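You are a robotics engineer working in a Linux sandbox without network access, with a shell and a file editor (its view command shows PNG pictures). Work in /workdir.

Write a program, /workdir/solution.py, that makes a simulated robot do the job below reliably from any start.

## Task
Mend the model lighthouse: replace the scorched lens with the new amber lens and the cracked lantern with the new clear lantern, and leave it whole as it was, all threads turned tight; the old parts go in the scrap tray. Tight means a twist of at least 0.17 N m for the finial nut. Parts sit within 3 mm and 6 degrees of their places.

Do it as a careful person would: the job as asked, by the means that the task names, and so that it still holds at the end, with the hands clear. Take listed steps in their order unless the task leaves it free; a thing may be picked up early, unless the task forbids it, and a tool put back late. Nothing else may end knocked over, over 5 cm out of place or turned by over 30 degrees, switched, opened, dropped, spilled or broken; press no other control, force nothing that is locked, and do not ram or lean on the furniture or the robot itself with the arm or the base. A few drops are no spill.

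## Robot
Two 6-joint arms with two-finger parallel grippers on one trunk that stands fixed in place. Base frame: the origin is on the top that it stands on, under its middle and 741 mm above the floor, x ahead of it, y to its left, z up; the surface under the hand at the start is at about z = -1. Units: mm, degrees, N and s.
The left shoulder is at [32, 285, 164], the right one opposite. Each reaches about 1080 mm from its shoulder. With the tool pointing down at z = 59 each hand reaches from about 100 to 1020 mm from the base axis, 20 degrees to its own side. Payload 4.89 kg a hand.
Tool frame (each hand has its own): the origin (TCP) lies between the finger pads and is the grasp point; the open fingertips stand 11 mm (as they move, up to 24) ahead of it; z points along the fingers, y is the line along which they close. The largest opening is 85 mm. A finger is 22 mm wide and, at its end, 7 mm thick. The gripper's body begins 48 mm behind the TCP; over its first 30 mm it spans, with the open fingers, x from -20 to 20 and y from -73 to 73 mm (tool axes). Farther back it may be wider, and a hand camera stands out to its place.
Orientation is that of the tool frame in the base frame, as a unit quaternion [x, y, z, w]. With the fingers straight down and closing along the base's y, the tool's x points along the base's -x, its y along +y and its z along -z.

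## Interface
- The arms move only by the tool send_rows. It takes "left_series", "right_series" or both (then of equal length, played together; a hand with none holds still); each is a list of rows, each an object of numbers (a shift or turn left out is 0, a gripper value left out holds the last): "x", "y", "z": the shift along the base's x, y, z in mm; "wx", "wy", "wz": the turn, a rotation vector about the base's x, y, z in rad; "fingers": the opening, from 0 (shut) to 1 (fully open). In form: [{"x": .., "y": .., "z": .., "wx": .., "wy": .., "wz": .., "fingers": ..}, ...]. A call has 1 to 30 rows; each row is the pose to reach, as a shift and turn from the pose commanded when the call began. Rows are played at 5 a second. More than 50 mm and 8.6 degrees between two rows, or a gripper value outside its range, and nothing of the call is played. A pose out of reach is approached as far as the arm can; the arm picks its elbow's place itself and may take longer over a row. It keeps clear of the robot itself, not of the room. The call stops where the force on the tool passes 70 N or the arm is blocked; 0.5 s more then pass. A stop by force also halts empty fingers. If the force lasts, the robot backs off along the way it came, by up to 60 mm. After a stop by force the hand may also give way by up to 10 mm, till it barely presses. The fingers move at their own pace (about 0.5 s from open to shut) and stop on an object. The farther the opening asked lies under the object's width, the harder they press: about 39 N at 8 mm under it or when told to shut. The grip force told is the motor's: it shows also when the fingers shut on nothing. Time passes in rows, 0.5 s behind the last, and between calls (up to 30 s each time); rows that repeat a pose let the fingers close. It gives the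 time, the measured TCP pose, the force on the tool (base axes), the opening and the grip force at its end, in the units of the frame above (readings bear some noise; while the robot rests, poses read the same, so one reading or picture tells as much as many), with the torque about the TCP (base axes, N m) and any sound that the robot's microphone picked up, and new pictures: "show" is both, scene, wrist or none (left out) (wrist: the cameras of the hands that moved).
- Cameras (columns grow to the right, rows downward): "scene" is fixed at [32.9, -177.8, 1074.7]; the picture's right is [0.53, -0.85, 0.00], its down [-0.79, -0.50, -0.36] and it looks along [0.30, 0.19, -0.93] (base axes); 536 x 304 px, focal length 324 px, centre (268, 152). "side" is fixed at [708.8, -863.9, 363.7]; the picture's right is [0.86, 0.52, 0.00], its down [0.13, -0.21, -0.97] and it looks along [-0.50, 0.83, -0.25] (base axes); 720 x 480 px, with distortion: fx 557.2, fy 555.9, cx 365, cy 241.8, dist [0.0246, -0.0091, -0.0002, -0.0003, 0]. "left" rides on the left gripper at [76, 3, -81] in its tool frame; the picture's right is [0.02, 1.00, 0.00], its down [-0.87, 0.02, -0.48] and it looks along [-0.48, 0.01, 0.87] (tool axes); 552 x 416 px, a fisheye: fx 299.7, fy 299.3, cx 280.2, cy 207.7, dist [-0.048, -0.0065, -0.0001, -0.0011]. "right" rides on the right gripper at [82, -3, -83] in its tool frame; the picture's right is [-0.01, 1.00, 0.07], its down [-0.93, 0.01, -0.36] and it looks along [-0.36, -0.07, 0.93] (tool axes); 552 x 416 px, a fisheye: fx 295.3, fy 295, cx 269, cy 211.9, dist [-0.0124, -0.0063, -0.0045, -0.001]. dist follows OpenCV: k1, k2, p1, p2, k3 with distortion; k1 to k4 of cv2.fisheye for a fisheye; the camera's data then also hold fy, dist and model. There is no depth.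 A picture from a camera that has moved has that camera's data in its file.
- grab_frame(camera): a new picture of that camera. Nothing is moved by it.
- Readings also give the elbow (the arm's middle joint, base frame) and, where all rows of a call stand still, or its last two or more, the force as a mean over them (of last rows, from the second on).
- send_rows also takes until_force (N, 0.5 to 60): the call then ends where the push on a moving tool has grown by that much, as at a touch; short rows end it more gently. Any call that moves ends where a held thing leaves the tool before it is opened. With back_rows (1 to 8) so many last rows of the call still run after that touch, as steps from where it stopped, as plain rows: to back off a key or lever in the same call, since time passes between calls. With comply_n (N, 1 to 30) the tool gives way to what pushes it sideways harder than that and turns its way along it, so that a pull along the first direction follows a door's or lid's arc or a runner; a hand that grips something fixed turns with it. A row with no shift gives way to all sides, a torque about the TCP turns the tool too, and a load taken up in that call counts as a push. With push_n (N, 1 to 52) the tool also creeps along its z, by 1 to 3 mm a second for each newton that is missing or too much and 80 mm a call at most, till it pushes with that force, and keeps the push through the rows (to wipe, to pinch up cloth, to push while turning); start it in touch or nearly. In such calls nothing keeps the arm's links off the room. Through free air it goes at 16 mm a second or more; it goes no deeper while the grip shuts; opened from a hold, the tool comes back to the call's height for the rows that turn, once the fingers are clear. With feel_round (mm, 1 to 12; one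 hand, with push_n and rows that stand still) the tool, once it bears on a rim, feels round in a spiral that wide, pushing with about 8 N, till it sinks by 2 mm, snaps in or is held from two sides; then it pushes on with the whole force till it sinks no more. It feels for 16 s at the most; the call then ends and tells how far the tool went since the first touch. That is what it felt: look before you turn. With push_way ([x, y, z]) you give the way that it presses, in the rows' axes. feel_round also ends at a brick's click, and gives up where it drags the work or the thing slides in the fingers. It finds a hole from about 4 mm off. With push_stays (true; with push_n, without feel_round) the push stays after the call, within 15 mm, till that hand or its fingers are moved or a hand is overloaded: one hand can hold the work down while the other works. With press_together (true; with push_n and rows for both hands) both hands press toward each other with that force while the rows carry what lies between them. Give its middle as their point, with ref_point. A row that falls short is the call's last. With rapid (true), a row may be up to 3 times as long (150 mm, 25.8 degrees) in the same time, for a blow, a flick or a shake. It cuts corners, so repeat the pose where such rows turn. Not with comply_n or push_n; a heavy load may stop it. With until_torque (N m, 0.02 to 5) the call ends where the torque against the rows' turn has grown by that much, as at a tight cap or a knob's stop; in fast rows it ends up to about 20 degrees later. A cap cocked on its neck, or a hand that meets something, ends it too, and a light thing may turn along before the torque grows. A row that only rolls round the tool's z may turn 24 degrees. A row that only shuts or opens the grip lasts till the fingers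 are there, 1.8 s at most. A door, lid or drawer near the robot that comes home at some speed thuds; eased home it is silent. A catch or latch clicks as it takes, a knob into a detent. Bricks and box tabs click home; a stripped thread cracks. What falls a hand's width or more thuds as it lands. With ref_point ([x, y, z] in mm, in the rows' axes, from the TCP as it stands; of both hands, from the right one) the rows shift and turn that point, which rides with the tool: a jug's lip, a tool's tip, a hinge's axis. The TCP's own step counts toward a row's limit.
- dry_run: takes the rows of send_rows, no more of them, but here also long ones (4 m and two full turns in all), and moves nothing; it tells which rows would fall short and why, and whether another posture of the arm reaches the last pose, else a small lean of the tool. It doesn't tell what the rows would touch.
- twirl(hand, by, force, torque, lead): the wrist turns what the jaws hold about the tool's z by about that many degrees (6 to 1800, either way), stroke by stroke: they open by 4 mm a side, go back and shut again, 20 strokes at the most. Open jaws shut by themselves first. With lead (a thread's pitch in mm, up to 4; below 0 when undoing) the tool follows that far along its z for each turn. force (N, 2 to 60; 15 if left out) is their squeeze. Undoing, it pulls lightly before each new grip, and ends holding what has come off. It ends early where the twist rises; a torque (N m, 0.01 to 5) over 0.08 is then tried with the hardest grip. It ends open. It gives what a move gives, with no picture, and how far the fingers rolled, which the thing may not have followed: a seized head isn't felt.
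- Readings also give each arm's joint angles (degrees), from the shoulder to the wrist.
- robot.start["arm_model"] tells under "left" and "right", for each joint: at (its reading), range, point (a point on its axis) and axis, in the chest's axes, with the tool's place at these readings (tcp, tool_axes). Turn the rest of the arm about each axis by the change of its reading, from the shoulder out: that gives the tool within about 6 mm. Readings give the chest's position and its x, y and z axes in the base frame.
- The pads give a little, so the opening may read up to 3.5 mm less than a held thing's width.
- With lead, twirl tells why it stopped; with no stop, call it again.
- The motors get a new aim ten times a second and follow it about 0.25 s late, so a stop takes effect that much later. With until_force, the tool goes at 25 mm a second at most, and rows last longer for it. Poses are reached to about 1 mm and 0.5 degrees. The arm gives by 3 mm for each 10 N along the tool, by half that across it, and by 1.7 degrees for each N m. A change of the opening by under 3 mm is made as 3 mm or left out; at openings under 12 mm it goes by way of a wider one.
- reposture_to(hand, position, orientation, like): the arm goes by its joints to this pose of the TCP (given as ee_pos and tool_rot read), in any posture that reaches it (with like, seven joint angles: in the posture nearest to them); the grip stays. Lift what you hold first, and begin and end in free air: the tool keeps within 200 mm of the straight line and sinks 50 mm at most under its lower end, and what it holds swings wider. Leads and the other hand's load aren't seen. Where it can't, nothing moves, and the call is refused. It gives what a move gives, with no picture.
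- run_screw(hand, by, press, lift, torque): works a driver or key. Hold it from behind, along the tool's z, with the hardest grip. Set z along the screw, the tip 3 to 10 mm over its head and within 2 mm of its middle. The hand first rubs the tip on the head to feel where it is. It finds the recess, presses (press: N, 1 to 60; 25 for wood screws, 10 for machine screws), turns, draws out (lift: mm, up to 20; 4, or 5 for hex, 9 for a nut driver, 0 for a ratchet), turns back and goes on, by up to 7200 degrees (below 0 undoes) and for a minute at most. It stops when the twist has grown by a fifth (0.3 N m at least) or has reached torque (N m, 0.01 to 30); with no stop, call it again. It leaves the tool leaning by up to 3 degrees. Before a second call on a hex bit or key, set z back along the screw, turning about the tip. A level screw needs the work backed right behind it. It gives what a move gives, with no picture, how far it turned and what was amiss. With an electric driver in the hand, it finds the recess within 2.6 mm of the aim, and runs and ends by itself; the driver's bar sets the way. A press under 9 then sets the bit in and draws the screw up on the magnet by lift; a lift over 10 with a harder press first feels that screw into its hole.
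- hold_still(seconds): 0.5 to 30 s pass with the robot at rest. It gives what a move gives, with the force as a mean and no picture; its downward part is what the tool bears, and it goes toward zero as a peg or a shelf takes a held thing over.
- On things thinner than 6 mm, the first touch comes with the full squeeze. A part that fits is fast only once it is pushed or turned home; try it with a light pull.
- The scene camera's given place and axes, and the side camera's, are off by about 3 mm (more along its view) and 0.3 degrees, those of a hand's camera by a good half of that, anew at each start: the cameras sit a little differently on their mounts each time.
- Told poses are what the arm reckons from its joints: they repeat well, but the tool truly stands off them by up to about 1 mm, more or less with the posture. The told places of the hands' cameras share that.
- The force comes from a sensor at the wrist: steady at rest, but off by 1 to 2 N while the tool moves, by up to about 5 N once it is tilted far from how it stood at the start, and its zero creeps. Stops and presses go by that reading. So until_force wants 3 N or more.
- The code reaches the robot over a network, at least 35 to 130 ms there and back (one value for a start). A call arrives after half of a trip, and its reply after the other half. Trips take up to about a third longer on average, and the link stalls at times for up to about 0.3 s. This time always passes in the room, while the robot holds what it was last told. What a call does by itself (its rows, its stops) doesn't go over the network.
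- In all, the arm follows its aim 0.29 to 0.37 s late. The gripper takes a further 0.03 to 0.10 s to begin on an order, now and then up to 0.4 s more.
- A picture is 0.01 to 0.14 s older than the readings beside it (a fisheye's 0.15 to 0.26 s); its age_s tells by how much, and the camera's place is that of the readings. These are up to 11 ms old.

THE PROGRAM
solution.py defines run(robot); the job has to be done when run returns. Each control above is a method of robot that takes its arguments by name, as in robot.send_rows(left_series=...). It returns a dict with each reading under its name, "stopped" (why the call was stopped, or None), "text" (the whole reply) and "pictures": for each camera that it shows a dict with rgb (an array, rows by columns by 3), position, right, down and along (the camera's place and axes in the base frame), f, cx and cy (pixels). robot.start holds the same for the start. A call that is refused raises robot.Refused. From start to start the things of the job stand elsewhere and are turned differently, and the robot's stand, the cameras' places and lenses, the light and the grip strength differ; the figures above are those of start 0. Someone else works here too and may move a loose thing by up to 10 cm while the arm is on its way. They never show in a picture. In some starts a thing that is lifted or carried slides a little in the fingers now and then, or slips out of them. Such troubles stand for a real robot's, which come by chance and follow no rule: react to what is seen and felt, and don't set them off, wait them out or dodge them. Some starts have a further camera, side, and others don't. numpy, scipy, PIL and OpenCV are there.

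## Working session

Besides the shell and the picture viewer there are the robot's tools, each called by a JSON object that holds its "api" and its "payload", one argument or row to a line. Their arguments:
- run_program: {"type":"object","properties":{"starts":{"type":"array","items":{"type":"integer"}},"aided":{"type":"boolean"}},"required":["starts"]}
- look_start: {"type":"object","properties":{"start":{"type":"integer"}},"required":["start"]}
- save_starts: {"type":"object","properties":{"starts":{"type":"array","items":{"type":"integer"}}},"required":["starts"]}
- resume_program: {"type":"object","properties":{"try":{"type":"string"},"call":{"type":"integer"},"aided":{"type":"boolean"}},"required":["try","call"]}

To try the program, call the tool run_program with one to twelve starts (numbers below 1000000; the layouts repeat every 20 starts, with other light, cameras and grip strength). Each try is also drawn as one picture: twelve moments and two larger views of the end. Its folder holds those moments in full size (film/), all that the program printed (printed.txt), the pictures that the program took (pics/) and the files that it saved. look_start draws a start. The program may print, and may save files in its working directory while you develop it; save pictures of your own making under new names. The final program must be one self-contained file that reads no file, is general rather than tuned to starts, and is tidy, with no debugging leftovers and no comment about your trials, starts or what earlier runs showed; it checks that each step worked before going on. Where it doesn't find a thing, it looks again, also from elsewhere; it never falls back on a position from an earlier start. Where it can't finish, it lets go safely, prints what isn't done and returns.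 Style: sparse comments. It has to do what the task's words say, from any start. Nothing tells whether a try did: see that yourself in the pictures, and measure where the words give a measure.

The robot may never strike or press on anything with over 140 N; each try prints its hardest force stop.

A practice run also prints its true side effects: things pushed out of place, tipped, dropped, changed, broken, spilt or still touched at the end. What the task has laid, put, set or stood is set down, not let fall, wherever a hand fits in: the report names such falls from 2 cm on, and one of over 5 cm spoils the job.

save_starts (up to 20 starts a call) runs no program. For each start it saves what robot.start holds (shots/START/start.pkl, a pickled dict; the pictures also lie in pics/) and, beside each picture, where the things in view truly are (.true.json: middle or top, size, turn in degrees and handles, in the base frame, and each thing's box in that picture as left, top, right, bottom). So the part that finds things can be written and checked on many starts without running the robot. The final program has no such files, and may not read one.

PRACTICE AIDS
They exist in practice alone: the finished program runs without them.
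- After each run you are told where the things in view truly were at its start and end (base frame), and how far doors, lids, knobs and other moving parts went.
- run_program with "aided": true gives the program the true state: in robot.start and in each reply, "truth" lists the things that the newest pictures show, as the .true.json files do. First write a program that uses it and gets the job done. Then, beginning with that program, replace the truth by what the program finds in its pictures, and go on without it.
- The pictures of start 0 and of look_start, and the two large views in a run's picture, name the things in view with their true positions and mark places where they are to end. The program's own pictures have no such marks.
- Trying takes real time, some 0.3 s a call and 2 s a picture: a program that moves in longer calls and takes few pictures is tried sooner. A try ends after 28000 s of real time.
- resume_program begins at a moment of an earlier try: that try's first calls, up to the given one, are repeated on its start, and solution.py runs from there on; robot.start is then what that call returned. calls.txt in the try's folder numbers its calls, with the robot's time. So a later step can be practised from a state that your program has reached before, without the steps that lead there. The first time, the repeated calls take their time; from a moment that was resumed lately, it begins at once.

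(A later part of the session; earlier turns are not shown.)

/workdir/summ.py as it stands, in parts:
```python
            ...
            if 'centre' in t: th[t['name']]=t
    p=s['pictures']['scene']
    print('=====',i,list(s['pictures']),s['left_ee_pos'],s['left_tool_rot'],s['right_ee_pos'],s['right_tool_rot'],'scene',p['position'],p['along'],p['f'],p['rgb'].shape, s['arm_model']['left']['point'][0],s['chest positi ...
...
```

View /workdir/v/sides.png

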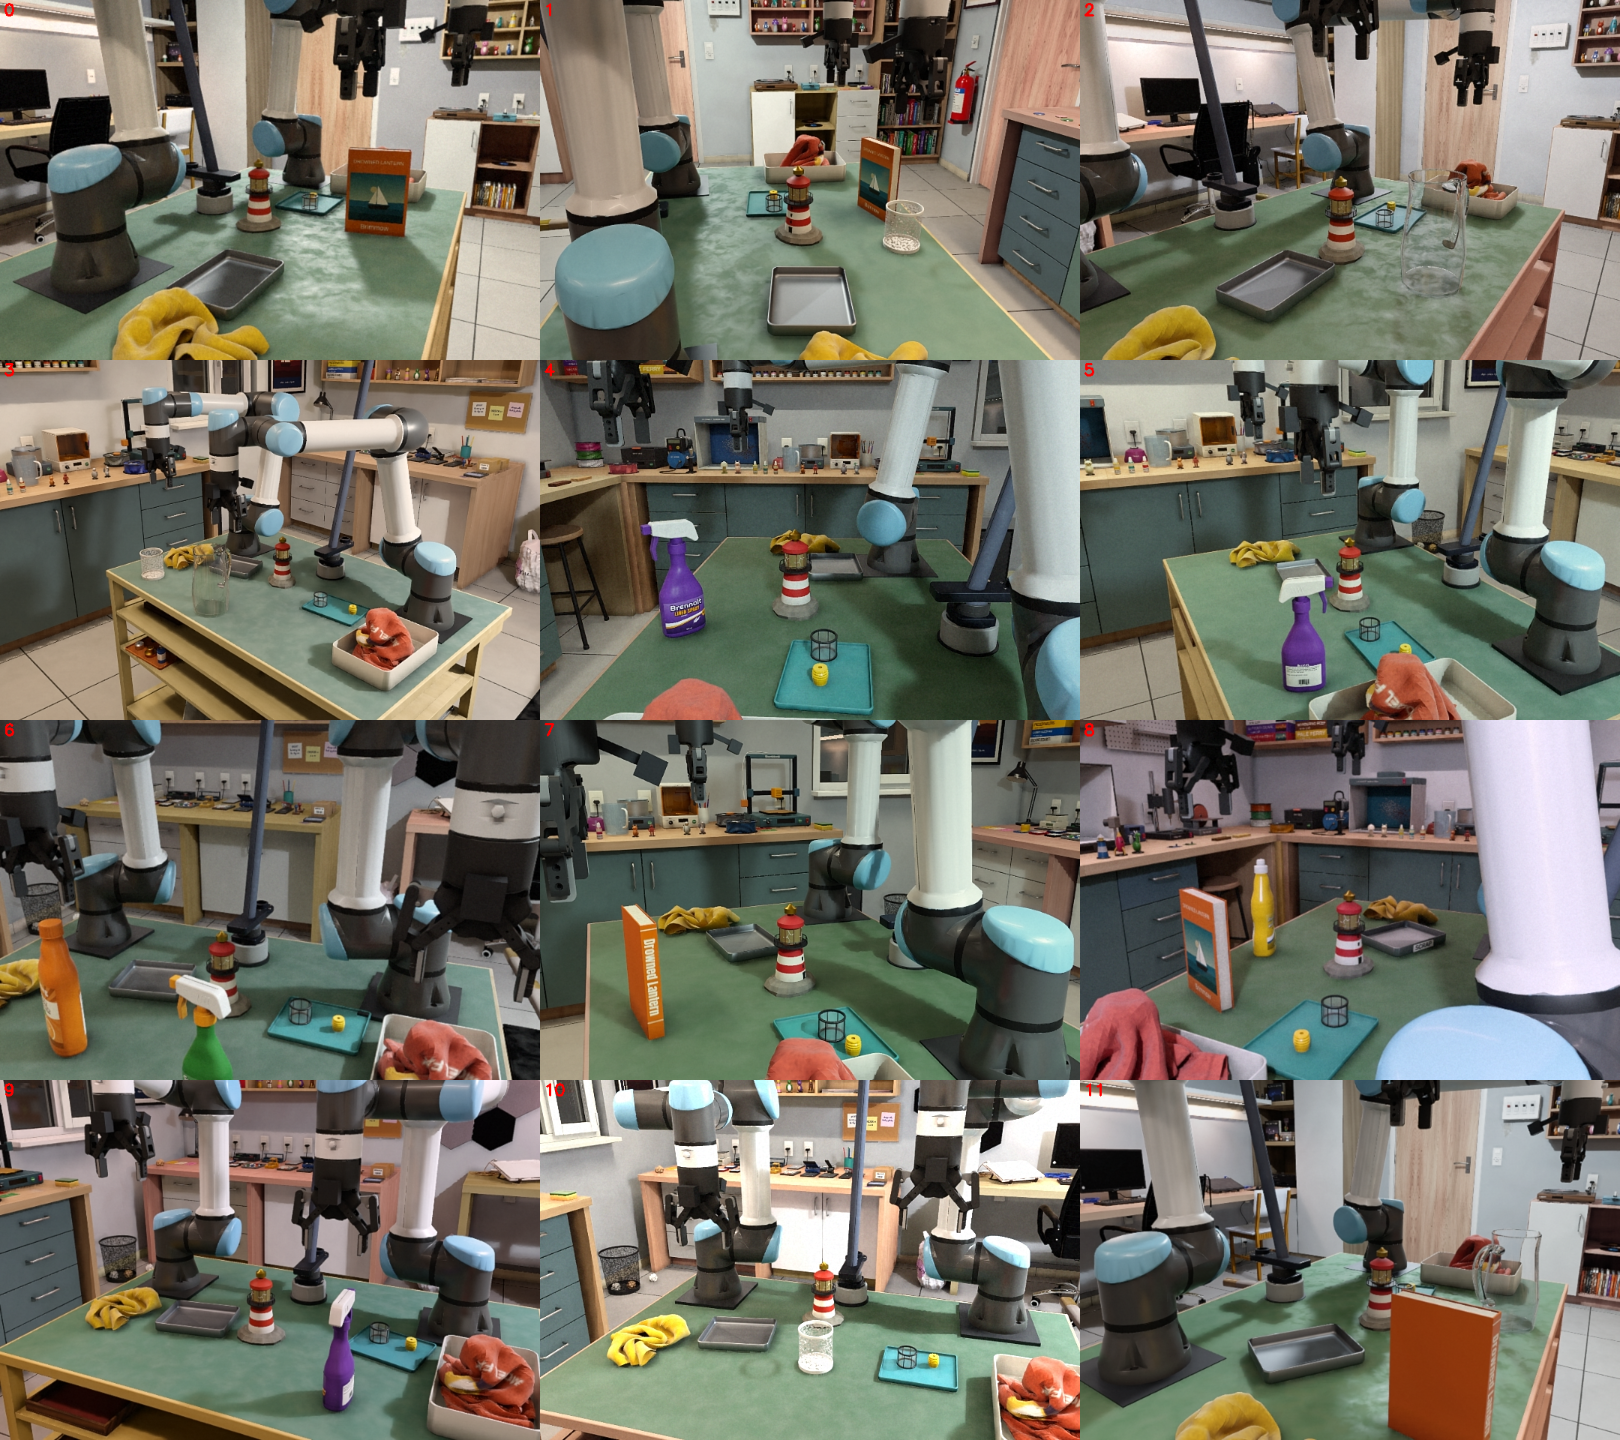

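View /workdir/v/crops.png

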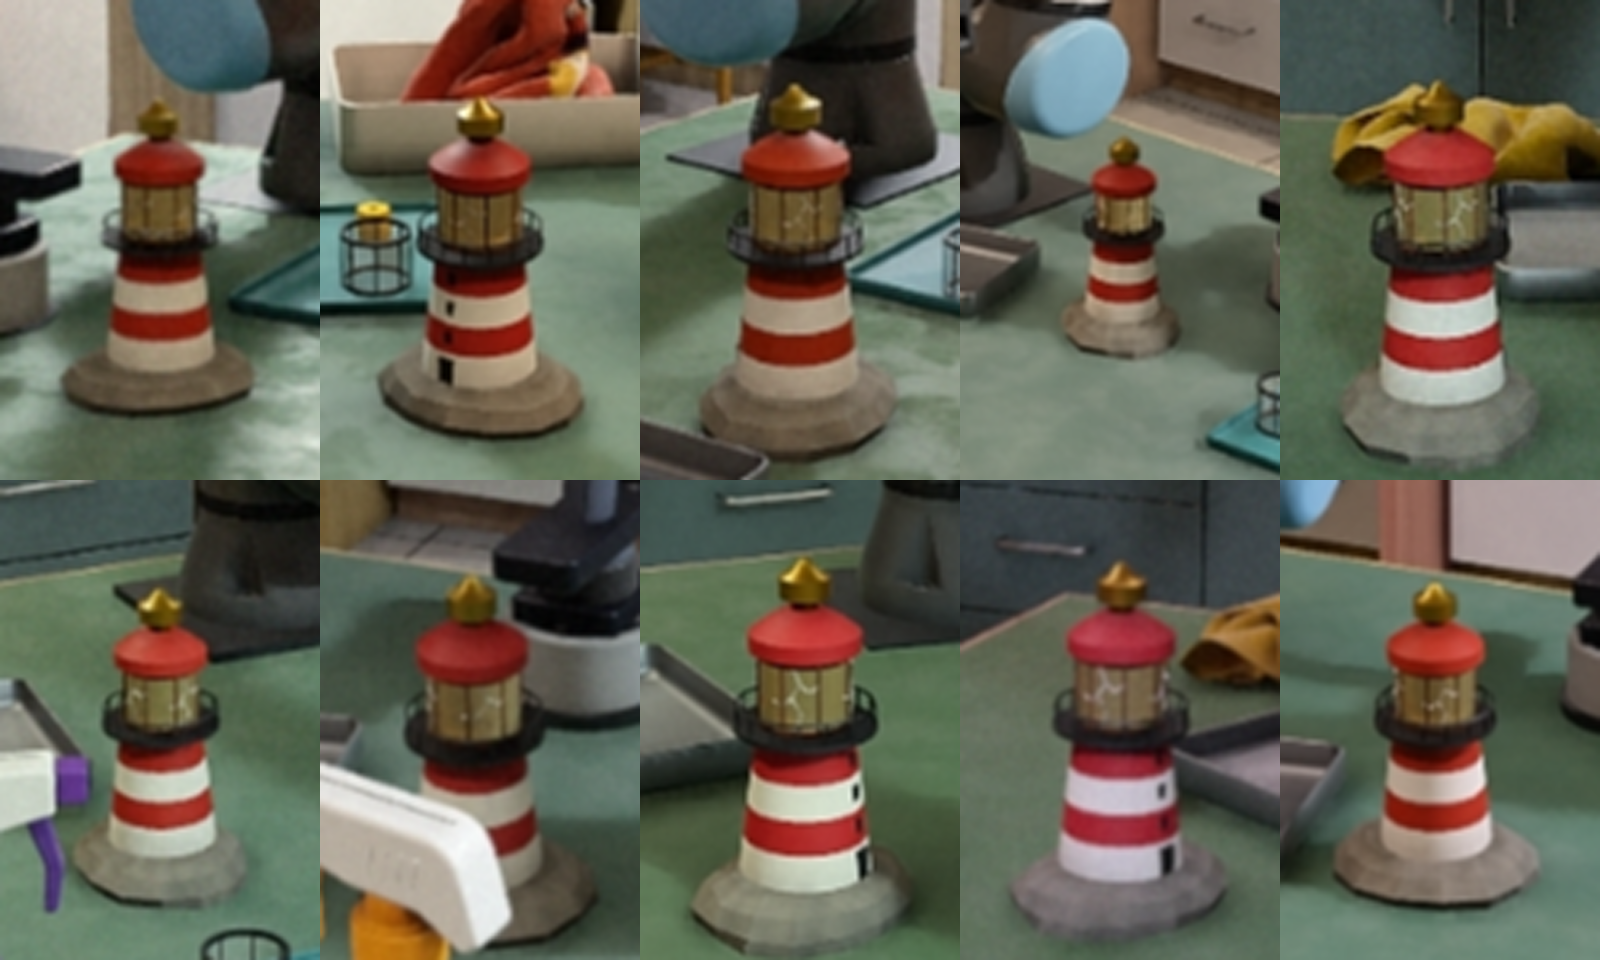

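```bash
cd /workdir; cat > cam.py <<'E'
import numpy as np, cv2, json, pickle, glob
class Cam:
    def __init__(s,p):
        s.rgb=p.get('rgb'); s.pos=np.array(p['position'],float)
        R=np.array([p['right'],p['down'],p['along']],float)
        u,_,vt=np.linalg.svd(R); s.R=u@vt
        s.f=np.array([p['f'],p.get('fy',p['f'])]); s.c=np.array([p['cx'],p['cy']],float)
        s.d=np.array(p.get('dist',[0]*5),float); s.fish=p.get('model')=='fisheye'
    def proj(s,P):
        P=np.asarray(P,float); q=(P-s.pos)@s.R.T
        if s.fish:
            r=np.hypot(q[...,0],q[...,1])+1e-9; t=np.arctan2(r,q[...,2]); t2=t*t
            k=t*(1+t2*(s.d[0]+t2*(s.d[1]+t2*(s.d[2]+t2*s.d[3]))))/r
            return q[...,:2]*k[...,None]*s.f+s.c
        x=q[...,:2]/q[...,2:]; r2=(x*x).sum(-1,keepdims=True)
        return x*(1+s.d[0]*r2+s.d[1]*r2*r2)*s.f+s.c
    def ray(s,uv):
        x=(np.asarray(uv,float)-s.c)/s.f; rd=np.linalg.norm(x,axis=-1,keepdims=True)+1e-9
        t=rd.copy()
        for _ in range(8):
            t2=t*t
            t=rd/(1+t2*(s.d[0]+t2*(s.d[1]+(t2*(s.d[2]+t2*s.d[3]) if s.fish else 0))))
        if not s.fish: t=np.arctan(t)
        return np.concatenate([x/rd*np.sin(t),np.cos(t)],-1)@s.R
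    def on_z(s,uv,z):
        d=s.ray(uv); return s.pos+d*((z-s.pos[2])/d[...,2:])
def load(png):
    p=json.load(open(png[:-4]+'.json')); p['rgb']=cv2.imread(png)[:,:,::-1].copy(); return p
def start(i): return pickle.load(open(f'/workdir/shots/{i}/start.pkl','rb'))
def truth(i):
    th={}
    for f in glob.glob(f'/workdir/shots/{i}/pics/*.true.json'):
        for t in json.load(open(f))['things']:
            if 'centre' in t: th[t['name']]=t
    return th
E
python3 - <<'E'
from cam import *
out=[]
for i in [4,0,11,18]:
    c=Cam(start(i)['pictures']['side'])
    xs=np.arange(-200,200,1.0); zs=np.arange(650,-50,-1.0)
    X,Z=np.meshgrid(xs,zs); P=np.stack([X,0*X,Z],-1)
    uv=c.proj(P).astype(np.float32)
    im=cv2.remap(c.rgb[:,:,::-1].copy(),uv[...,0],uv[...,1],cv2.INTER_CUBIC)
    for x in range(0,400,100): cv2.line(im,(x,0),(x,700),(0,255,255),1)
    for z in range(50,700,100): cv2.line(im,(0,z),(400,z),(0,255,255),1)
    out.append(im)
cv2.imwrite('v/pole.png',np.hstack(out))
out=[]
for i in range(20):
    c=Cam(start(i)['pictures']['scene'])
    xs=np.arange(760,-140,-3.5); ys=np.arange(700,-700,-3.5)
    Y,X=np.meshgrid(ys,xs); P=np.stack([X,Y,0*X-4],-1)
    uv=c.proj(P).astype(np.float32)
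    im=cv2.remap(c.rgb[:,:,::-1].copy(),uv[...,0],uv[...,1],cv2.INTER_CUBIC)
    cv2.putText(im,str(i),(5,20),0,0.7,(0,0,255),2)
    out.append(im)
cv2.imwrite('v/tops.png',np.vstack([np.hstack(out[j:j+4]) for j in range(0,20,4)]))
E
```

```text
(no output)
```

View /workdir/v/pole.png

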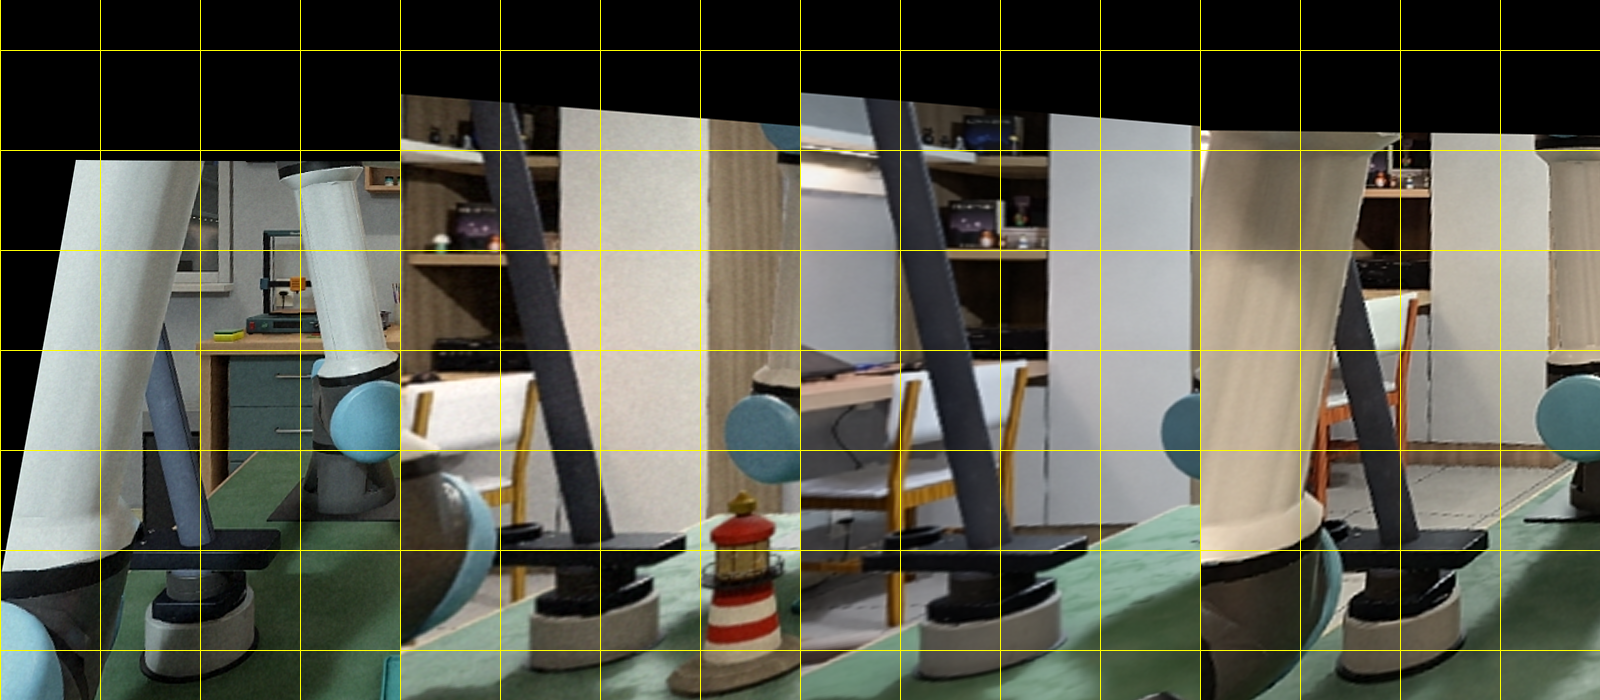

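View /workdir/v/tops.png

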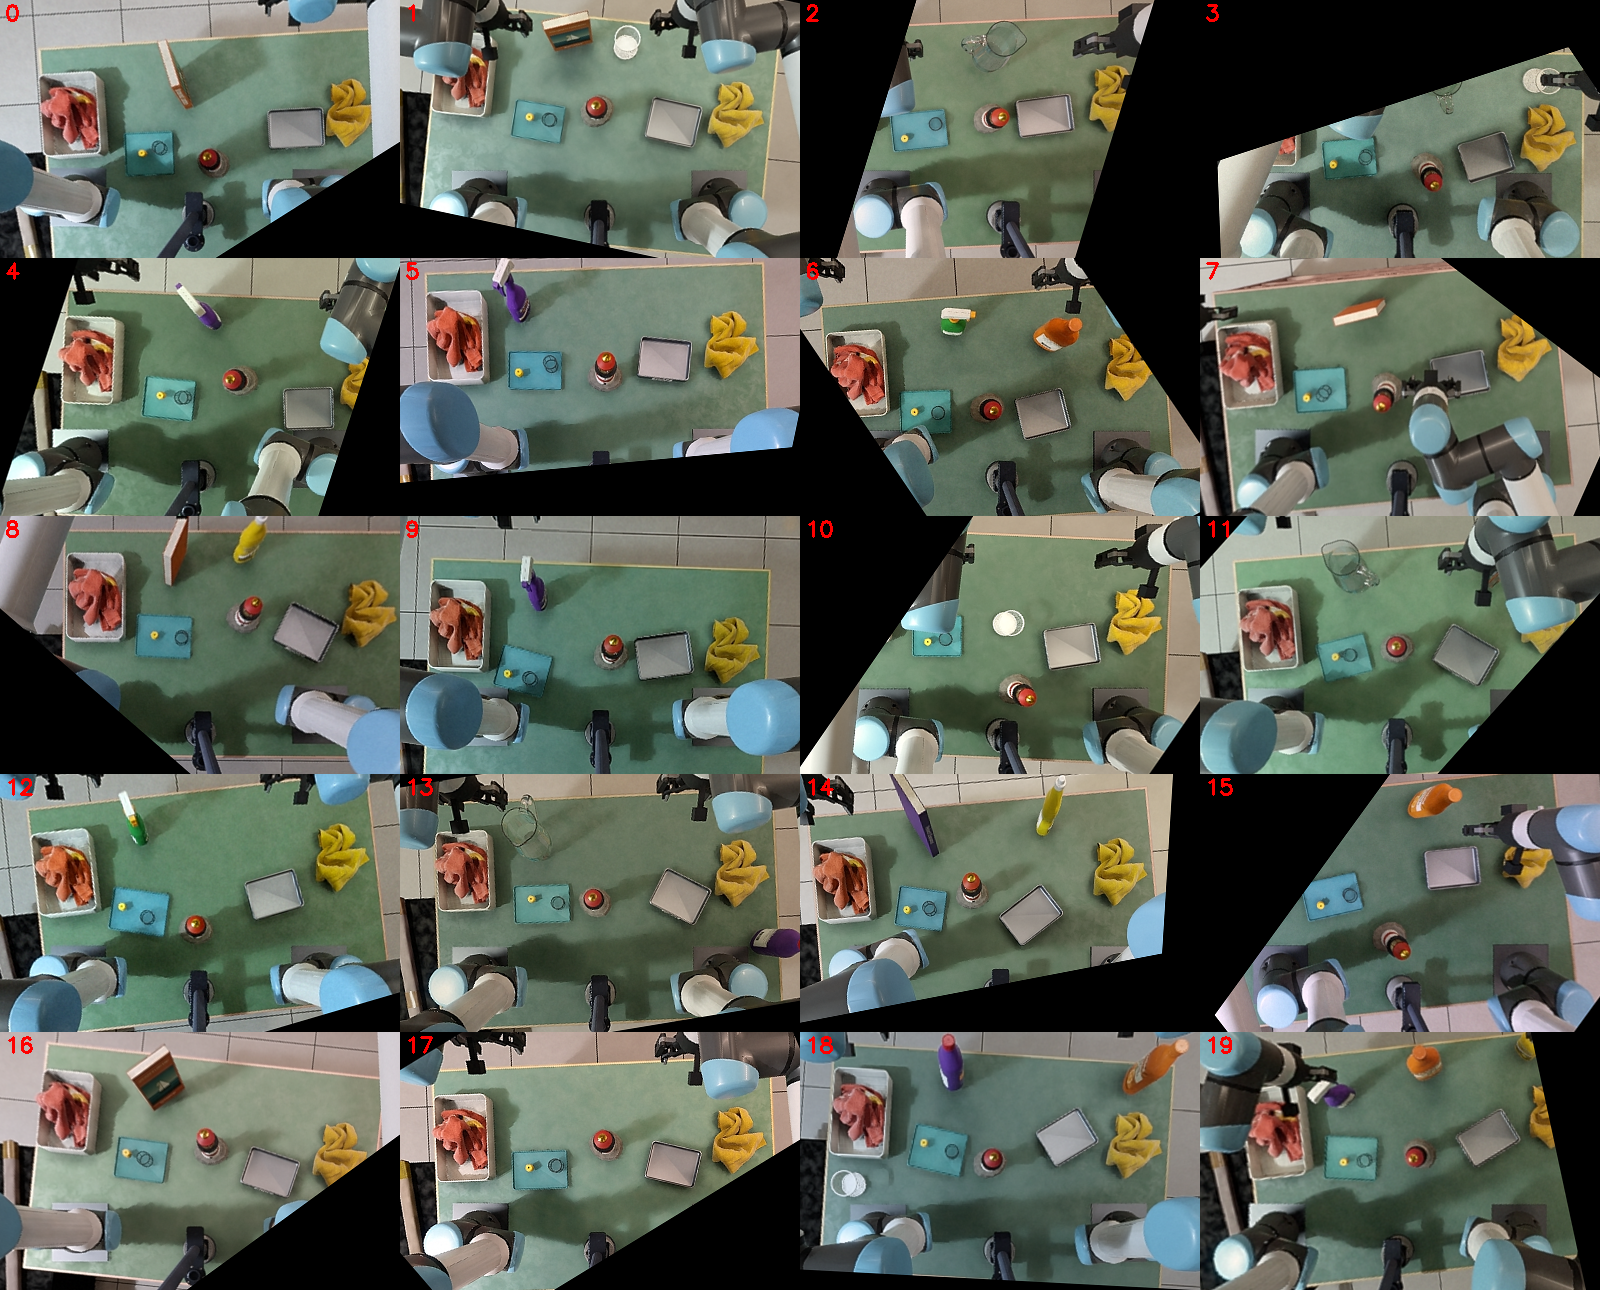

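```bash
cd /workdir; cat > base.py <<'E'
import numpy as np, cv2, json, pickle
from scipy.spatial.transform import Rotation as Rot
DOWN=Rot.from_quat([0,1,0,0])
def down(yaw=0,pitch=0):
    return Rot.from_euler('z',yaw,degrees=True)*Rot.from_euler('y',-pitch,degrees=True)*DOWN
class Bot:
    def __init__(s,robot):
        s.r=robot; s.last=robot.start; s.th={}; s.note(robot.start)
    def note(s,r):
        s.last=r
        for t in r.get('truth') or []:
            if isinstance(t,dict) and 'centre' in t: s.th[t['name']]=t
        return r
    def pos(s,h): return np.array(s.last[h+'_ee_pos'])
    def rot(s,h): return Rot.from_quat(s.last[h+'_tool_rot'])
    def show(s,h,tag=''):
        r=s.last
        print(tag,'t',r['clock'],'p',r[h+'_ee_pos'],'yaw %.1f'%(s.rot(h)*DOWN.inv()).as_euler('zyx',degrees=True)[0],'F',r[h+'_ft_force'],'T',r[h+'_torque'],'w',r[h+'_width'],'g',r[h+'_grip_force'],'j7',r[h+'_joint angles'][6],'stop',r['stopped'],
          {k:v for k,v in r.items() if not k.startswith(('left_','right_','chest')) and k not in('text','clock','stopped','pictures','truth','arm_model')})
    def rel(s,h,d=(0,0,0),w=(0,0,0),width=None,step=45,astep=8,hold=0,**kw):
        d=np.array(d,float); w=np.array(w,float)
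        n=int(max(1,np.ceil(np.linalg.norm(d)/step),np.ceil(np.degrees(np.linalg.norm(w))/astep)))
        n=min(n,30-hold)
        rows=[]
        for k in list(range(1,n+1))+[n]*hold:
            row=dict(zip(['x','y','z','wx','wy','wz'],map(float,np.r_[d,w]*k/n)))
            if width is not None: row['fingers']=float(width/85)
            rows.append(row)
        return s.note(s.r.send_rows(**{h+'_series':rows},**kw))
    def go(s,h,p,R=None,**kw):
        w=(R*s.rot(h).inv()).as_rotvec() if R is not None else np.zeros(3)
        return s.rel(h,np.array(p)-s.pos(h),w,**kw)
    def pic(s,c):
        r=s.r.grab_frame(camera=c)
        for t in r.get('truth') or []:
            if isinstance(t,dict) and 'centre' in t: s.th[t['name']]=t
        return r['pictures'][c]
    def tell(s,*names):
        for n in names:
            t=s.th.get(n)
            if t: print('    ',n,t['centre'],t['size'],'yaw',t['yaw'],'tilt',t['tilt'],t['foot_top_z'])
E
cat > e1.py <<'E'
def run(robot):
    b=Bot(robot)
    print(type(robot.start['truth']), str(robot.start['truth'])[:300]); print([a for a in dir(robot) if not a.startswith('_')])
    n=np.array(b.th['finial nut']['centre']); 
    le=np.array(b.th['amber lens']['centre']); la=np.array(b.th['clear lantern']['centre'])
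    h='left'
    b.go(h,[le[0],le[1],300],down()); b.show(h)
    for p in [le+[0,0,100],le+[0,0,40],le+[0,0,5],le+[0,0,70],la+[0,0,60],la+[0,0,10]]:
        b.go(h,p,down()); b.show(h,str(p)); b.pic(h)
    b.rel(h,[0,0,300]); b.go(h,[400,400,350])
    h='right'
    b.go(h,[n[0],n[1],330],down()); b.show(h)
    for p,R in [(n+[0,0,100],down()),(n+[0,0,40],down()),(n+[-30,0,45],down(0,30)),(n+[-70,0,-30],down(0,30)),(n+[-70,0,50],down(0,0)),(n+[0,0,50],down())]:
        b.go(h,p,R); b.show(h,str(p)); b.pic(h)
    b.go(h,n+[0,0,10],down(),width=45,step=15); b.show(h); b.pic(h); b.pic('side')
    r=b.note(robot.twirl(hand=h,by=-90,force=20,lead=-1)); print(r['text']); b.pic(h); b.pic('side'); b.tell('finial nut','lighthouse tower','lantern roof')
    r=b.note(robot.twirl(hand=h,by=-360,force=20,lead=-1)); b.show(h); print(r['text']); b.pic(h); b.tell('finial nut','lighthouse tower','lantern roof')
E
cat base.py e1.py > solution.py
```

```text
(no output)
```

{"api": "run_program", "payload": {
  "starts": [1],
  "aided": true
}}

```text
start 1: the program ran to its end; ended at 72 s after 36 calls; force stops 0; side effects: the hand isn't clear of lh tower; lh finial was turned back after it was tightened; picture: runs/002_start1/film.png
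truly, at the start (base frame, mm): lighthouse tower middle [367.0, 8.0, 79.0], turned -49.0 degrees; amber lens middle [346.0, 240.0, 13.0], turned 144.0 degrees; clear lantern middle [335.0, 171.0, 19.0], turned 170.0 degrees; lantern roof middle [367.0, 7.0, 140.0], turned -49.0 degrees; finial nut middle [367.0, 7.0, 163.0], turned -49.0 degrees; cracked lantern middle [367.0, 7.0, 111.0], turned -49.0 degrees; scrap tray top [328.0, -255.0, 0.0], turned -103.0 degrees; book middle [605.0, 92.0, 96.0], turned -167.0 degrees; pen pot middle [589.0, -92.0, 45.0], turned 100.0 degrees; red t-shirt middle [496.0, 451.0, 37.0], its own corners (two of the hem, then the upper outer ends) [[505.0, 524.0, 2.0], [511.0, 437.0, 2.0], [391.0, 446.0, 1.0], [583.0, 496.0, 1.0]], the middle of its top edge [417.0, 386.0, 5.0], 16% lying open; scrap tray middle [328.0, -255.0, 8.0], turned -103.0 degrees; spares tray middle [331.0, 214.0, 1.0], turned -99.0 degrees; shirt basket middle [488.0, 455.0, 26.0], turned 174.0 degrees; polishing cloth middle [364.0, -462.0, 14.0], its own corners [[440.0, -490.0, -3.0], [465.0, -418.0, 9.0], [256.0, -449.0, -3.0], [324.0, -573.0, -3.0]], 29% lying open
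truly, at the end (base frame, mm): lighthouse tower middle [367.0, 8.0, 79.0], turned -49.0 degrees; amber lens middle [345.0, 239.0, 13.0], turned 144.0 degrees; clear lantern middle [333.0, 170.0, 19.0], turned 166.0 degrees; lantern roof middle [367.0, 7.0, 140.0], turned -49.0 degrees; finial nut middle [367.0, 7.0, 164.0], turned 40.0 degrees; cracked lantern middle [367.0, 7.0, 111.0], turned -49.0 degrees; scrap tray top [328.0, -255.0, 0.0], turned -103.0 degrees; book middle [605.0, 92.0, 96.0], turned -167.0 degrees; spares tray middle [331.0, 214.0, 1.0], turned -99.0 degrees; pen pot middle [589.0, -92.0, 45.0], turned 100.0 degrees; scrap tray middle [328.0, -255.0, 8.0], turned -103.0 degrees; red t-shirt middle [496.0, 451.0, 37.0], its own corners (two of the hem, then the upper outer ends) [[505.0, 524.0, 2.0], [511.0, 437.0, 2.0], [391.0, 446.0, 1.0], [583.0, 496.0, 1.0]], the middle of its top edge [417.0, 386.0, 5.0], 16% lying open; shirt basket middle [488.0, 455.0, 26.0], turned 174.0 degrees
 a turn about the tool's z of": [130.0, -210.0]}
 t 27.5 p [367.3, 7.2, 173.5] yaw 0.3 F [0.4, -0.5, 0.0] T [0.1, 0.06, 0.04] w 45.1 g 0.1 j7 39.3 stop None {"right joints allow a turn about the tool's z of": [130.0, -210.0]}
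clock: 36.1
left_ee_pos: [400.0, 399.8, 350.3]
left_tool_rot: [0.001, 1.0, -0.003, 0.003]
left_ft_force: [-0.1, -0.1, -0.2]
left_mean force: [-0.27, -0.23, -0.11]
left_torque: [0.01, -0.03, -0.01]
left_width: 85.1
left_grip_force: 0.1
left_joint angles: [-20.1, -24.8, 0.0, 108.6, 84.0, 89.6, -20.2]
left_elbow: [-104.9, 352.0, 550.0]
right_ee_pos: [366.9, 7.4, 173.7]
right_tool_rot: [0.708, -0.706, -0.001, -0.001]
right_ft_force: [0.0, -0.4, 0.3]
right_mean force: [-0.07, -0.44, 0.11]
right_torque: [0.05, 0.01, 0.02]
right_width: 38.1
right_grip_force: 0.0
right_joint angles: [39.5, 7.5, 0.0, 108.2, 115.7, 89.9, -50.6]
right_elbow: [97.9, -378.8, 585.0]
chest position: [-0.2, 0.0, 164.0]
chest axes: [[1.0, 0.0, 0.0], [0.0, 1.0, 0.0], [0.0, 0.0, 1.0]]
fingers rolled: -90.0
strokes: 2
     finial nut [367.0, 7.0, 163.0] [26.0, 26.0, 25.0] yaw 41.0 tilt 0 [151.0, 175.0]
     lighthouse tower [367.0, 8.0, 79.0] [124.0, 104.0, 166.0] yaw -49.0 tilt 0 [-4.0, 162.0]
     lantern roof [367.0, 7.0, 140.0] [55.0, 55.0, 21.0] yaw -49.0 tilt 0 [130.0, 150.0]
 t 71.9 p [367.1, 6.6, 174.8] yaw 89.8 F [-0.2, 0.0, -0.3] T [0.01, -0.03, 0.03] w 38.1 g 0.1 j7 -50.3 stop None {'fingers rolled': -360.0, 'strokes': 4}
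clock: 71.9
left_ee_pos: [400.0, 399.8, 350.3]
left_tool_rot: [0.001, 1.0, -0.003, 0.003]
left_ft_force: [-0.2, -0.2, 0.1]
left_mean force: [-0.37, -0.21, -0.02]
left_torque: [0.01, -0.05, 0.0]
left_width: 85.1
left_grip_force: 0.1
left_joint angles: [-20.1, -24.8, 0.0, 108.6, 84.0, 89.6, -20.2]
left_elbow: [-104.9, 352.0, 550.0]
right_ee_pos: [367.1, 6.6, 174.8]
right_tool_rot: [-0.706, 0.708, 0.0, 0.004]
right_ft_force: [-0.2, 0.0, -0.3]
right_mean force: [-0.14, 0.01, -0.25]
right_torque: [0.01, -0.03, 0.03]
right_width: 38.1
right_grip_force: 0.1
right_joint angles: [39.5, 7.2, 0.0, 108.5, 116.0, 90.0, -50.3]
right_elbow: [95.9, -380.9, 585.9]
chest position: [-0.2, 0.0, 164.0]
chest axes: [[1.0, 0.0, 0.0], [0.0, 1.0, 0.0], [0.0, 0.0, 1.0]]
fingers rolled: -360.0
strokes: 4
     finial nut [367.0, 7.0, 164.0] [26.0, 26.0, 25.0] yaw 40.0 tilt 0 [152.0, 176.0]
     lighthouse tower [367.0, 8.0, 79.0] [124.0, 104.0, 166.0] yaw -49.0 tilt 0 [-4.0, 162.0]
     lantern roof [367.0, 7.0, 140.0] [55.0, 55.0, 21.0] yaw -49.0 tilt 0 [130.0, 150.0]
```

```bash
cd /workdir; ls runs runs/002_start1 runs/002_start1/pics; head -c 5000 runs/002_start1/printed.txt | cut -c1-330; cat > mont.py <<'E'
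import sys,cv2,numpy as np,os
out,cols,scale=sys.argv[1],int(sys.argv[2]),float(sys.argv[3])
ims=[]
for f in sys.argv[4:]:
    im=cv2.imread(f); im=cv2.resize(im,(int(552*scale),int(416*scale)),interpolation=cv2.INTER_CUBIC if scale>1 else cv2.INTER_AREA)
    cv2.putText(im,f.split('/')[1][:14]+' '+os.path.basename(f)[:-4],(3,14),0,0.45,(0,255,255),1); ims.append(im)
while len(ims)%cols: ims.append(ims[0]*0)
cv2.imwrite(out,np.vstack([np.hstack(ims[j:j+cols]) for j in range(0,len(ims),cols)]))
E
python3 mont.py v/m.png 3 1 $(ls runs/002_start1/pics/*left.png runs/002_start1/pics/*right.png | grep -v 000_ | head -12)
```

```text
runs:
002_start1

runs/002_start1:
calls.txt
film
film.png
pics
printed.txt
solution.py

runs/002_start1/pics:
000_left.json
000_left.png
000_right.json
000_right.png
000_scene.json
000_scene.png
000_side.json
000_side.png
003_left.json
003_left.png
005_left.json
005_left.png
008_left.json
008_left.png
010_left.json
010_left.png
012_left.json
012_left.png
014_left.json
014_left.png
021_right.json
021_right.png
023_right.json
023_right.png
025_right.json
025_right.png
027_right.json
027_right.png
030_right.json
030_right.png
032_right.json
032_right.png
034_right.json
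034_right.png
035_side.json
035_side.png
038_right.json
038_right.png
039_side.json
039_side.png
042_right.json
042_right.png
<class 'list'> [{'name': 'lighthouse tower', 'centre': [367.0, 8.0, 79.0], 'size': [124.0, 104.0, 166.0], 'yaw': -49.0, 'tilt': 0, 'foot_top_z': [-4.0, 162.0]}, {'name': 'amber lens', 'centre': [346.0, 240.0, 13.0], 'size': [25.0, 24.0, 26.0], 'yaw': 144.0, 'tilt': 0, 'foot_top_z': [0.0, 26.0]}, {'name': 'clear la
['Refused', 'start']
 t 1.6 p [346.4, 240.1, 299.5] yaw 0.0 F [0.2, -0.3, 0.4] T [0.05, 0.03, 0.0] w 85.1 g 0.0 j7 8.8 stop None {"left joints allow a turn about the tool's z of": [180.0, -160.0]}
[346. 240. 113.] t 3.5 p [345.1, 240.2, 113.7] yaw 0.0 F [0.1, -0.1, 0.1] T [0.01, 0.01, 0.01] w 85.1 g 0.0 j7 8.8 stop None {"left joints allow a turn about the tool's z of": [180.0, -160.0]}
[346. 240.  53.] t 4.9 p [346.5, 240.0, 53.2] yaw -0.0 F [0.1, 0.5, 0.3] T [-0.07, 0.0, 0.0] w 85.1 g 0.1 j7 8.8 stop None {"left joints allow a turn about the tool's z of": [180.0, -160.0]}
[346. 240.  18.] t 6.0 p [351.8, 240.8, 29.9] yaw 0.8 F [9.7, 9.9, 32.1] T [-1.31, -0.08, 0.41] w 82.3 g 0.0 j7 7.9 stop None {"left joints allow a turn about the tool's z of": [180.0, -160.0]}
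[346. 240.  83.] t 7.4 p [339.8, 238.4, 70.7] yaw -0.6 F [-0.2, 0.1, -0.4] T [-0.02, -0.02, -0.01] w 85.1 g 0.0 j7 9.9 stop None {"left joints allow a turn about the tool's z of": [180.0, -160.0]}
[335. 171.  79.] t 8.8 p [335.5, 171.6, 78.4] yaw -0.1 F [0.6, 0.5, -0.2] T [-0.08, 0.08, 0.0] w 85.1 g 0.0 j7 21.1 stop None {"left joints allow a turn about the tool's z of": [190.0, -150.0]}
[335. 171.  29.] t 10.2 p [334.2, 171.0, 29.6] yaw -0.1 F [0.3, 0.1, 0.1] T [-0.03, 0.04, 0.01] w 85.1 g 0.1 j7 20.8 stop None {"left joints allow a turn about the tool's z of": [190.0, -150.0]}
 t 16.9 p [366.5, 7.1, 329.9] yaw 0.0 F [0.1, -0.7, -0.1] T [0.11, 0.02, 0.01] w 85.1 g 0.1 j7 39.6 stop None {"right joints allow a turn about the tool's z of": [130.0, -210.0]}
[367.   7. 263.] t 18.1 p [367.1, 7.0, 262.6] yaw 0.0 F [-0.2, -0.2, 0.1] T [0.03, -0.02, 0.03] w 85.1 g 0.0 j7 39.5 stop None {"right joints allow a turn about the tool's z of": [130.0, -210.0]}
[367.   7. 203.] t 19.5 p [367.3, 6.8, 203.2] yaw 0.0 F [-0.1, -0.3, 0.0] T [0.03, 0.01, 0.01] w 85.1 g 0.1 j7 39.5 stop None {"right joints allow a turn about the tool's z of": [130.0, -210.0]}
[337.   7. 208.] t 21.3 p [337.0, 6.6, 208.1] yaw 0.1 F [1.4, 0.1, 1.1] T [0.08, 0.24, -0.03] w 85.1 g 0.0 j7 48.6 stop None {"right joints allow a turn about the tool's z of": [120.0, -220.0]}
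[297.   7. 133.] t 22.7 p [297.1, 7.5, 133.4] yaw 0.2 F [1.2, 0.3, 1.2] T [0.04, 0.22, -0.05] w 85.1 g 0.1 j7 53.3 stop None {"right joints allow a turn about the tool's z of": [120.0, -220.0]}
[297.   7. 213.] t 24.5 p [296.6, 6.7, 212.7] yaw -0.2 F [0.0, -0.5, -0.2] T [0.1, 0.0, 0.0] w 85.1 g 0.1 j7 45.1 stop None {"right joints allow a turn about the tool's z of": [130.0, -220.0]}
[367.   7. 213.] t 25.9 p [367.2, 6.7, 212.5] yaw -0.1 F [-0.5, -0.1, -0.3] T [0.02, -0.06, 0.0] w 85.1 g 0.1 j7 39.6 stop None {"right joints allow a turn about the tool's z of": [130.0, -210.0]}
 t 27.5 p [367.3, 7.2, 173.5] yaw 0.3 F [0.4, -0.5, 0.0] T [0.1, 0.06, 0.04] w 45.1 g 0.1 j7 39.3 stop None {"right joints allow a turn about the tool's z of": [130.0, -210.0]}
clock: 36.1
left_ee_pos: [400.0, 399.8, 350.3]
left_tool_rot: [0.001, 1.0, -0.003, 0.003]
left_ft_force: [-0.1, -0.1, -0.2]
left_mean force: [-0.27, -0.23, -0.11]
left_torque: [0.01, -0.03, -0.01]
left_width: 85.1
left_grip_force: 0.1
left_joint angles: [-20.1, -24.8, 0.0, 108.6, 84.0, 89.6, -20.2]
left_elbow: [-104.9, 352.0, 550.0]
right_ee_pos: [366.9, 7.4, 173.7]
right_tool_rot: [0.708, -0.706, -0.001, -0.001]
right_ft_force: [0.0, -0.4, 0.3]
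right_mean force: [-0.07, -0.44, 0.11]
right_torque: [0.05, 0.01, 0.02]
right_width: 38.1
right_grip_force: 0.0
right_joint angles: [39.5, 7.5, 0.0, 108.2, 115.7, 89.9, -50.6]
right_elbow: [97.9, -378.8, 585.0]
chest position: [-0.2, 0.0, 164.0]
chest axes: [[1.0, 0.0, 0.0], [0.0, 1.0, 0.0], [0.0, 0.0, 1.0]]
fingers rolled: -90.0
strokes: 2
     finial nut [367.0, 7.0, 163.0] [26.0, 26.0, 25.0] yaw 41.0 tilt 0 [151.0, 175.0]
     lighthouse tower [367.0, 8.0, 79.0] [124.0, 104.0, 166.0] yaw -49.0 tilt 0 [-4.0, 162.0]
     lantern roof [367.0, 7.0, 140.0] [55.0, 55.0, 21.0] yaw -49.0 tilt 0 [130.0, 150.0]
 t 71.9 p [367.1, 6.6, 174.8] yaw 89.8 F [-0.2, 0.0, -0.3] T [0.01, -0.03, 0.03] w 38.1 g 0.1 j7 -50.3 stop None {'fingers rolled': -360.0, 'strokes': 4}
clock: 71.9
left_ee_pos: [400.0, 399.8, 350.3]
left_tool_rot: [0.001, 1.0, -0.003, 0.003]
left_ft_force: [-0.2, -0.2, 0.1]
left_mean force: [-0.37, -0.21, -0.02]
left_torque: [0.01, -0.05, 0.0]
left_width: 85.1
left_grip_force: 0.1
left_joint angles: [-20.1, -24.8, 0.0, 108.6, 84.0, 89.6, -20.2]
left_elbow: [-104.9, 352.0, 550.0]
right_ee_pos: [367.1, 6.6, 174.8]
right_tool_rot: [-0.706, 0.708, 0.0, 0.004]
right_ft_force: [-0.2, 0.0, -0.3]
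right_mean force: [-0.14, 0.01, -0.25]
right_torque: [0.01, -0.03, 0.03]
right_width: 38.1
right_grip_force: 0.1
right_joint angles: [39.5
```

View /workdir/v/m.png

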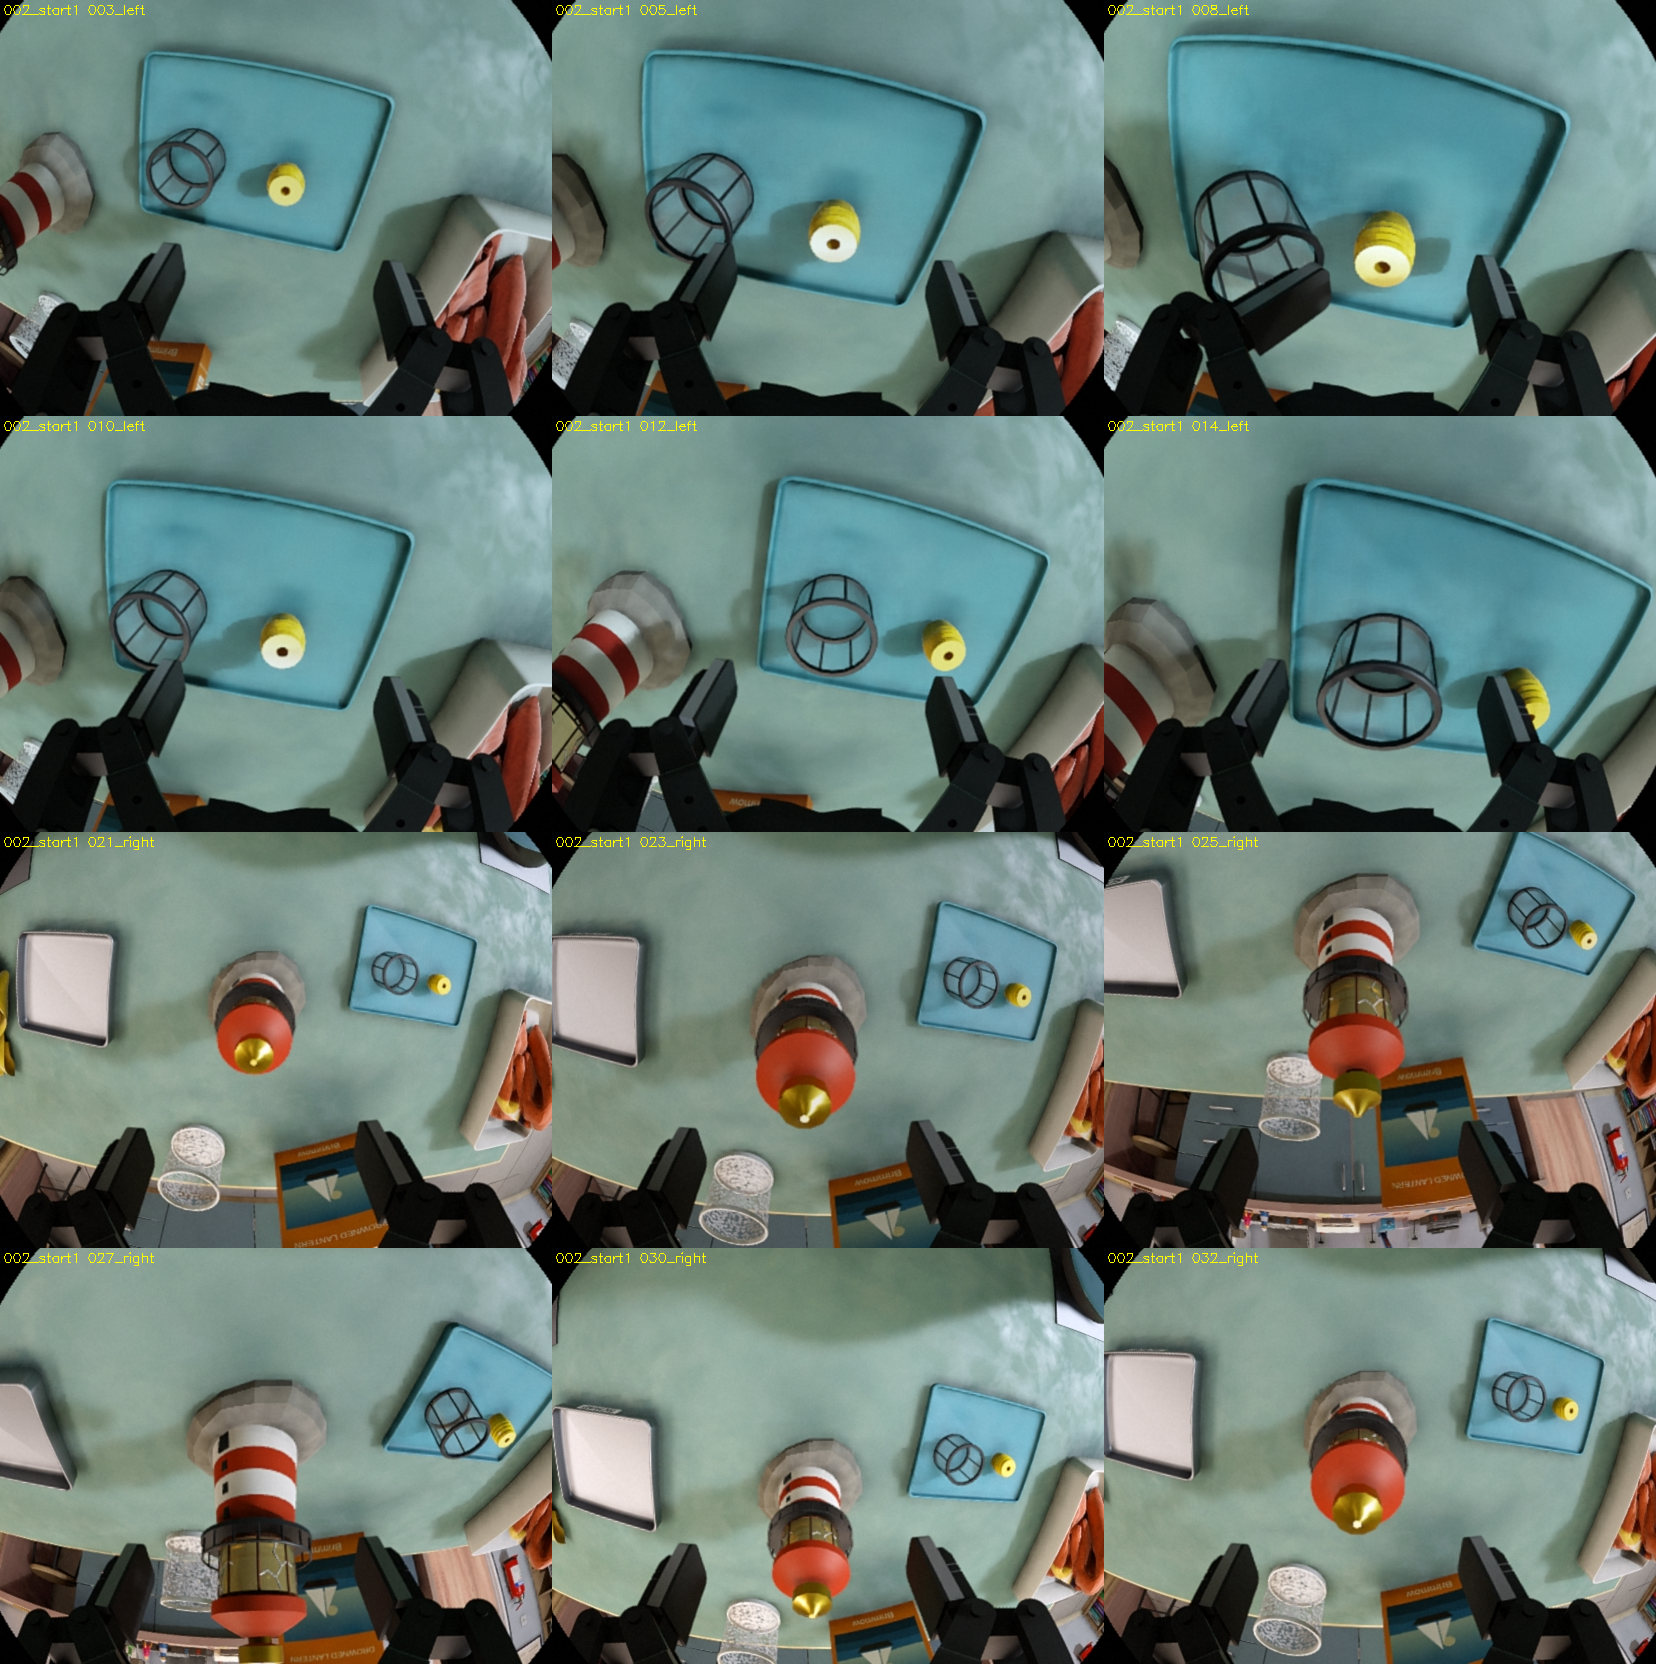

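```bash
cd /workdir; tail -8 runs/002_start1/calls.txt | cut -c1-200; cat > e2.py <<'E'
def run(robot):
    b=Bot(robot); h='right'
    r=b.note(robot.twirl(hand=h,by=-1800,force=20,lead=-1)); b.show(h); print(r['text'][-300:]); b.pic(h); b.tell('finial nut','lighthouse tower','lantern roof')
    if r['right_width']>30:
        r=b.note(robot.twirl(hand=h,by=-1800,force=20,lead=-1)); b.show(h); print(r['text'][-300:]); b.pic(h); b.tell('finial nut','lighthouse tower','lantern roof')
    b.rel(h,[0,0,30],step=5); b.show(h); b.pic(h); b.pic('side'); b.tell('finial nut')
E
cat base.py e2.py > solution.py
```

```text
29 27.5 s send_rows
30 27.6 s grab_frame
31 27.8 s grab_frame
32 36.1 s twirl
33 36.3 s grab_frame
34 36.4 s grab_frame
35 71.9 s twirl
36 72.1 s grab_frame
```

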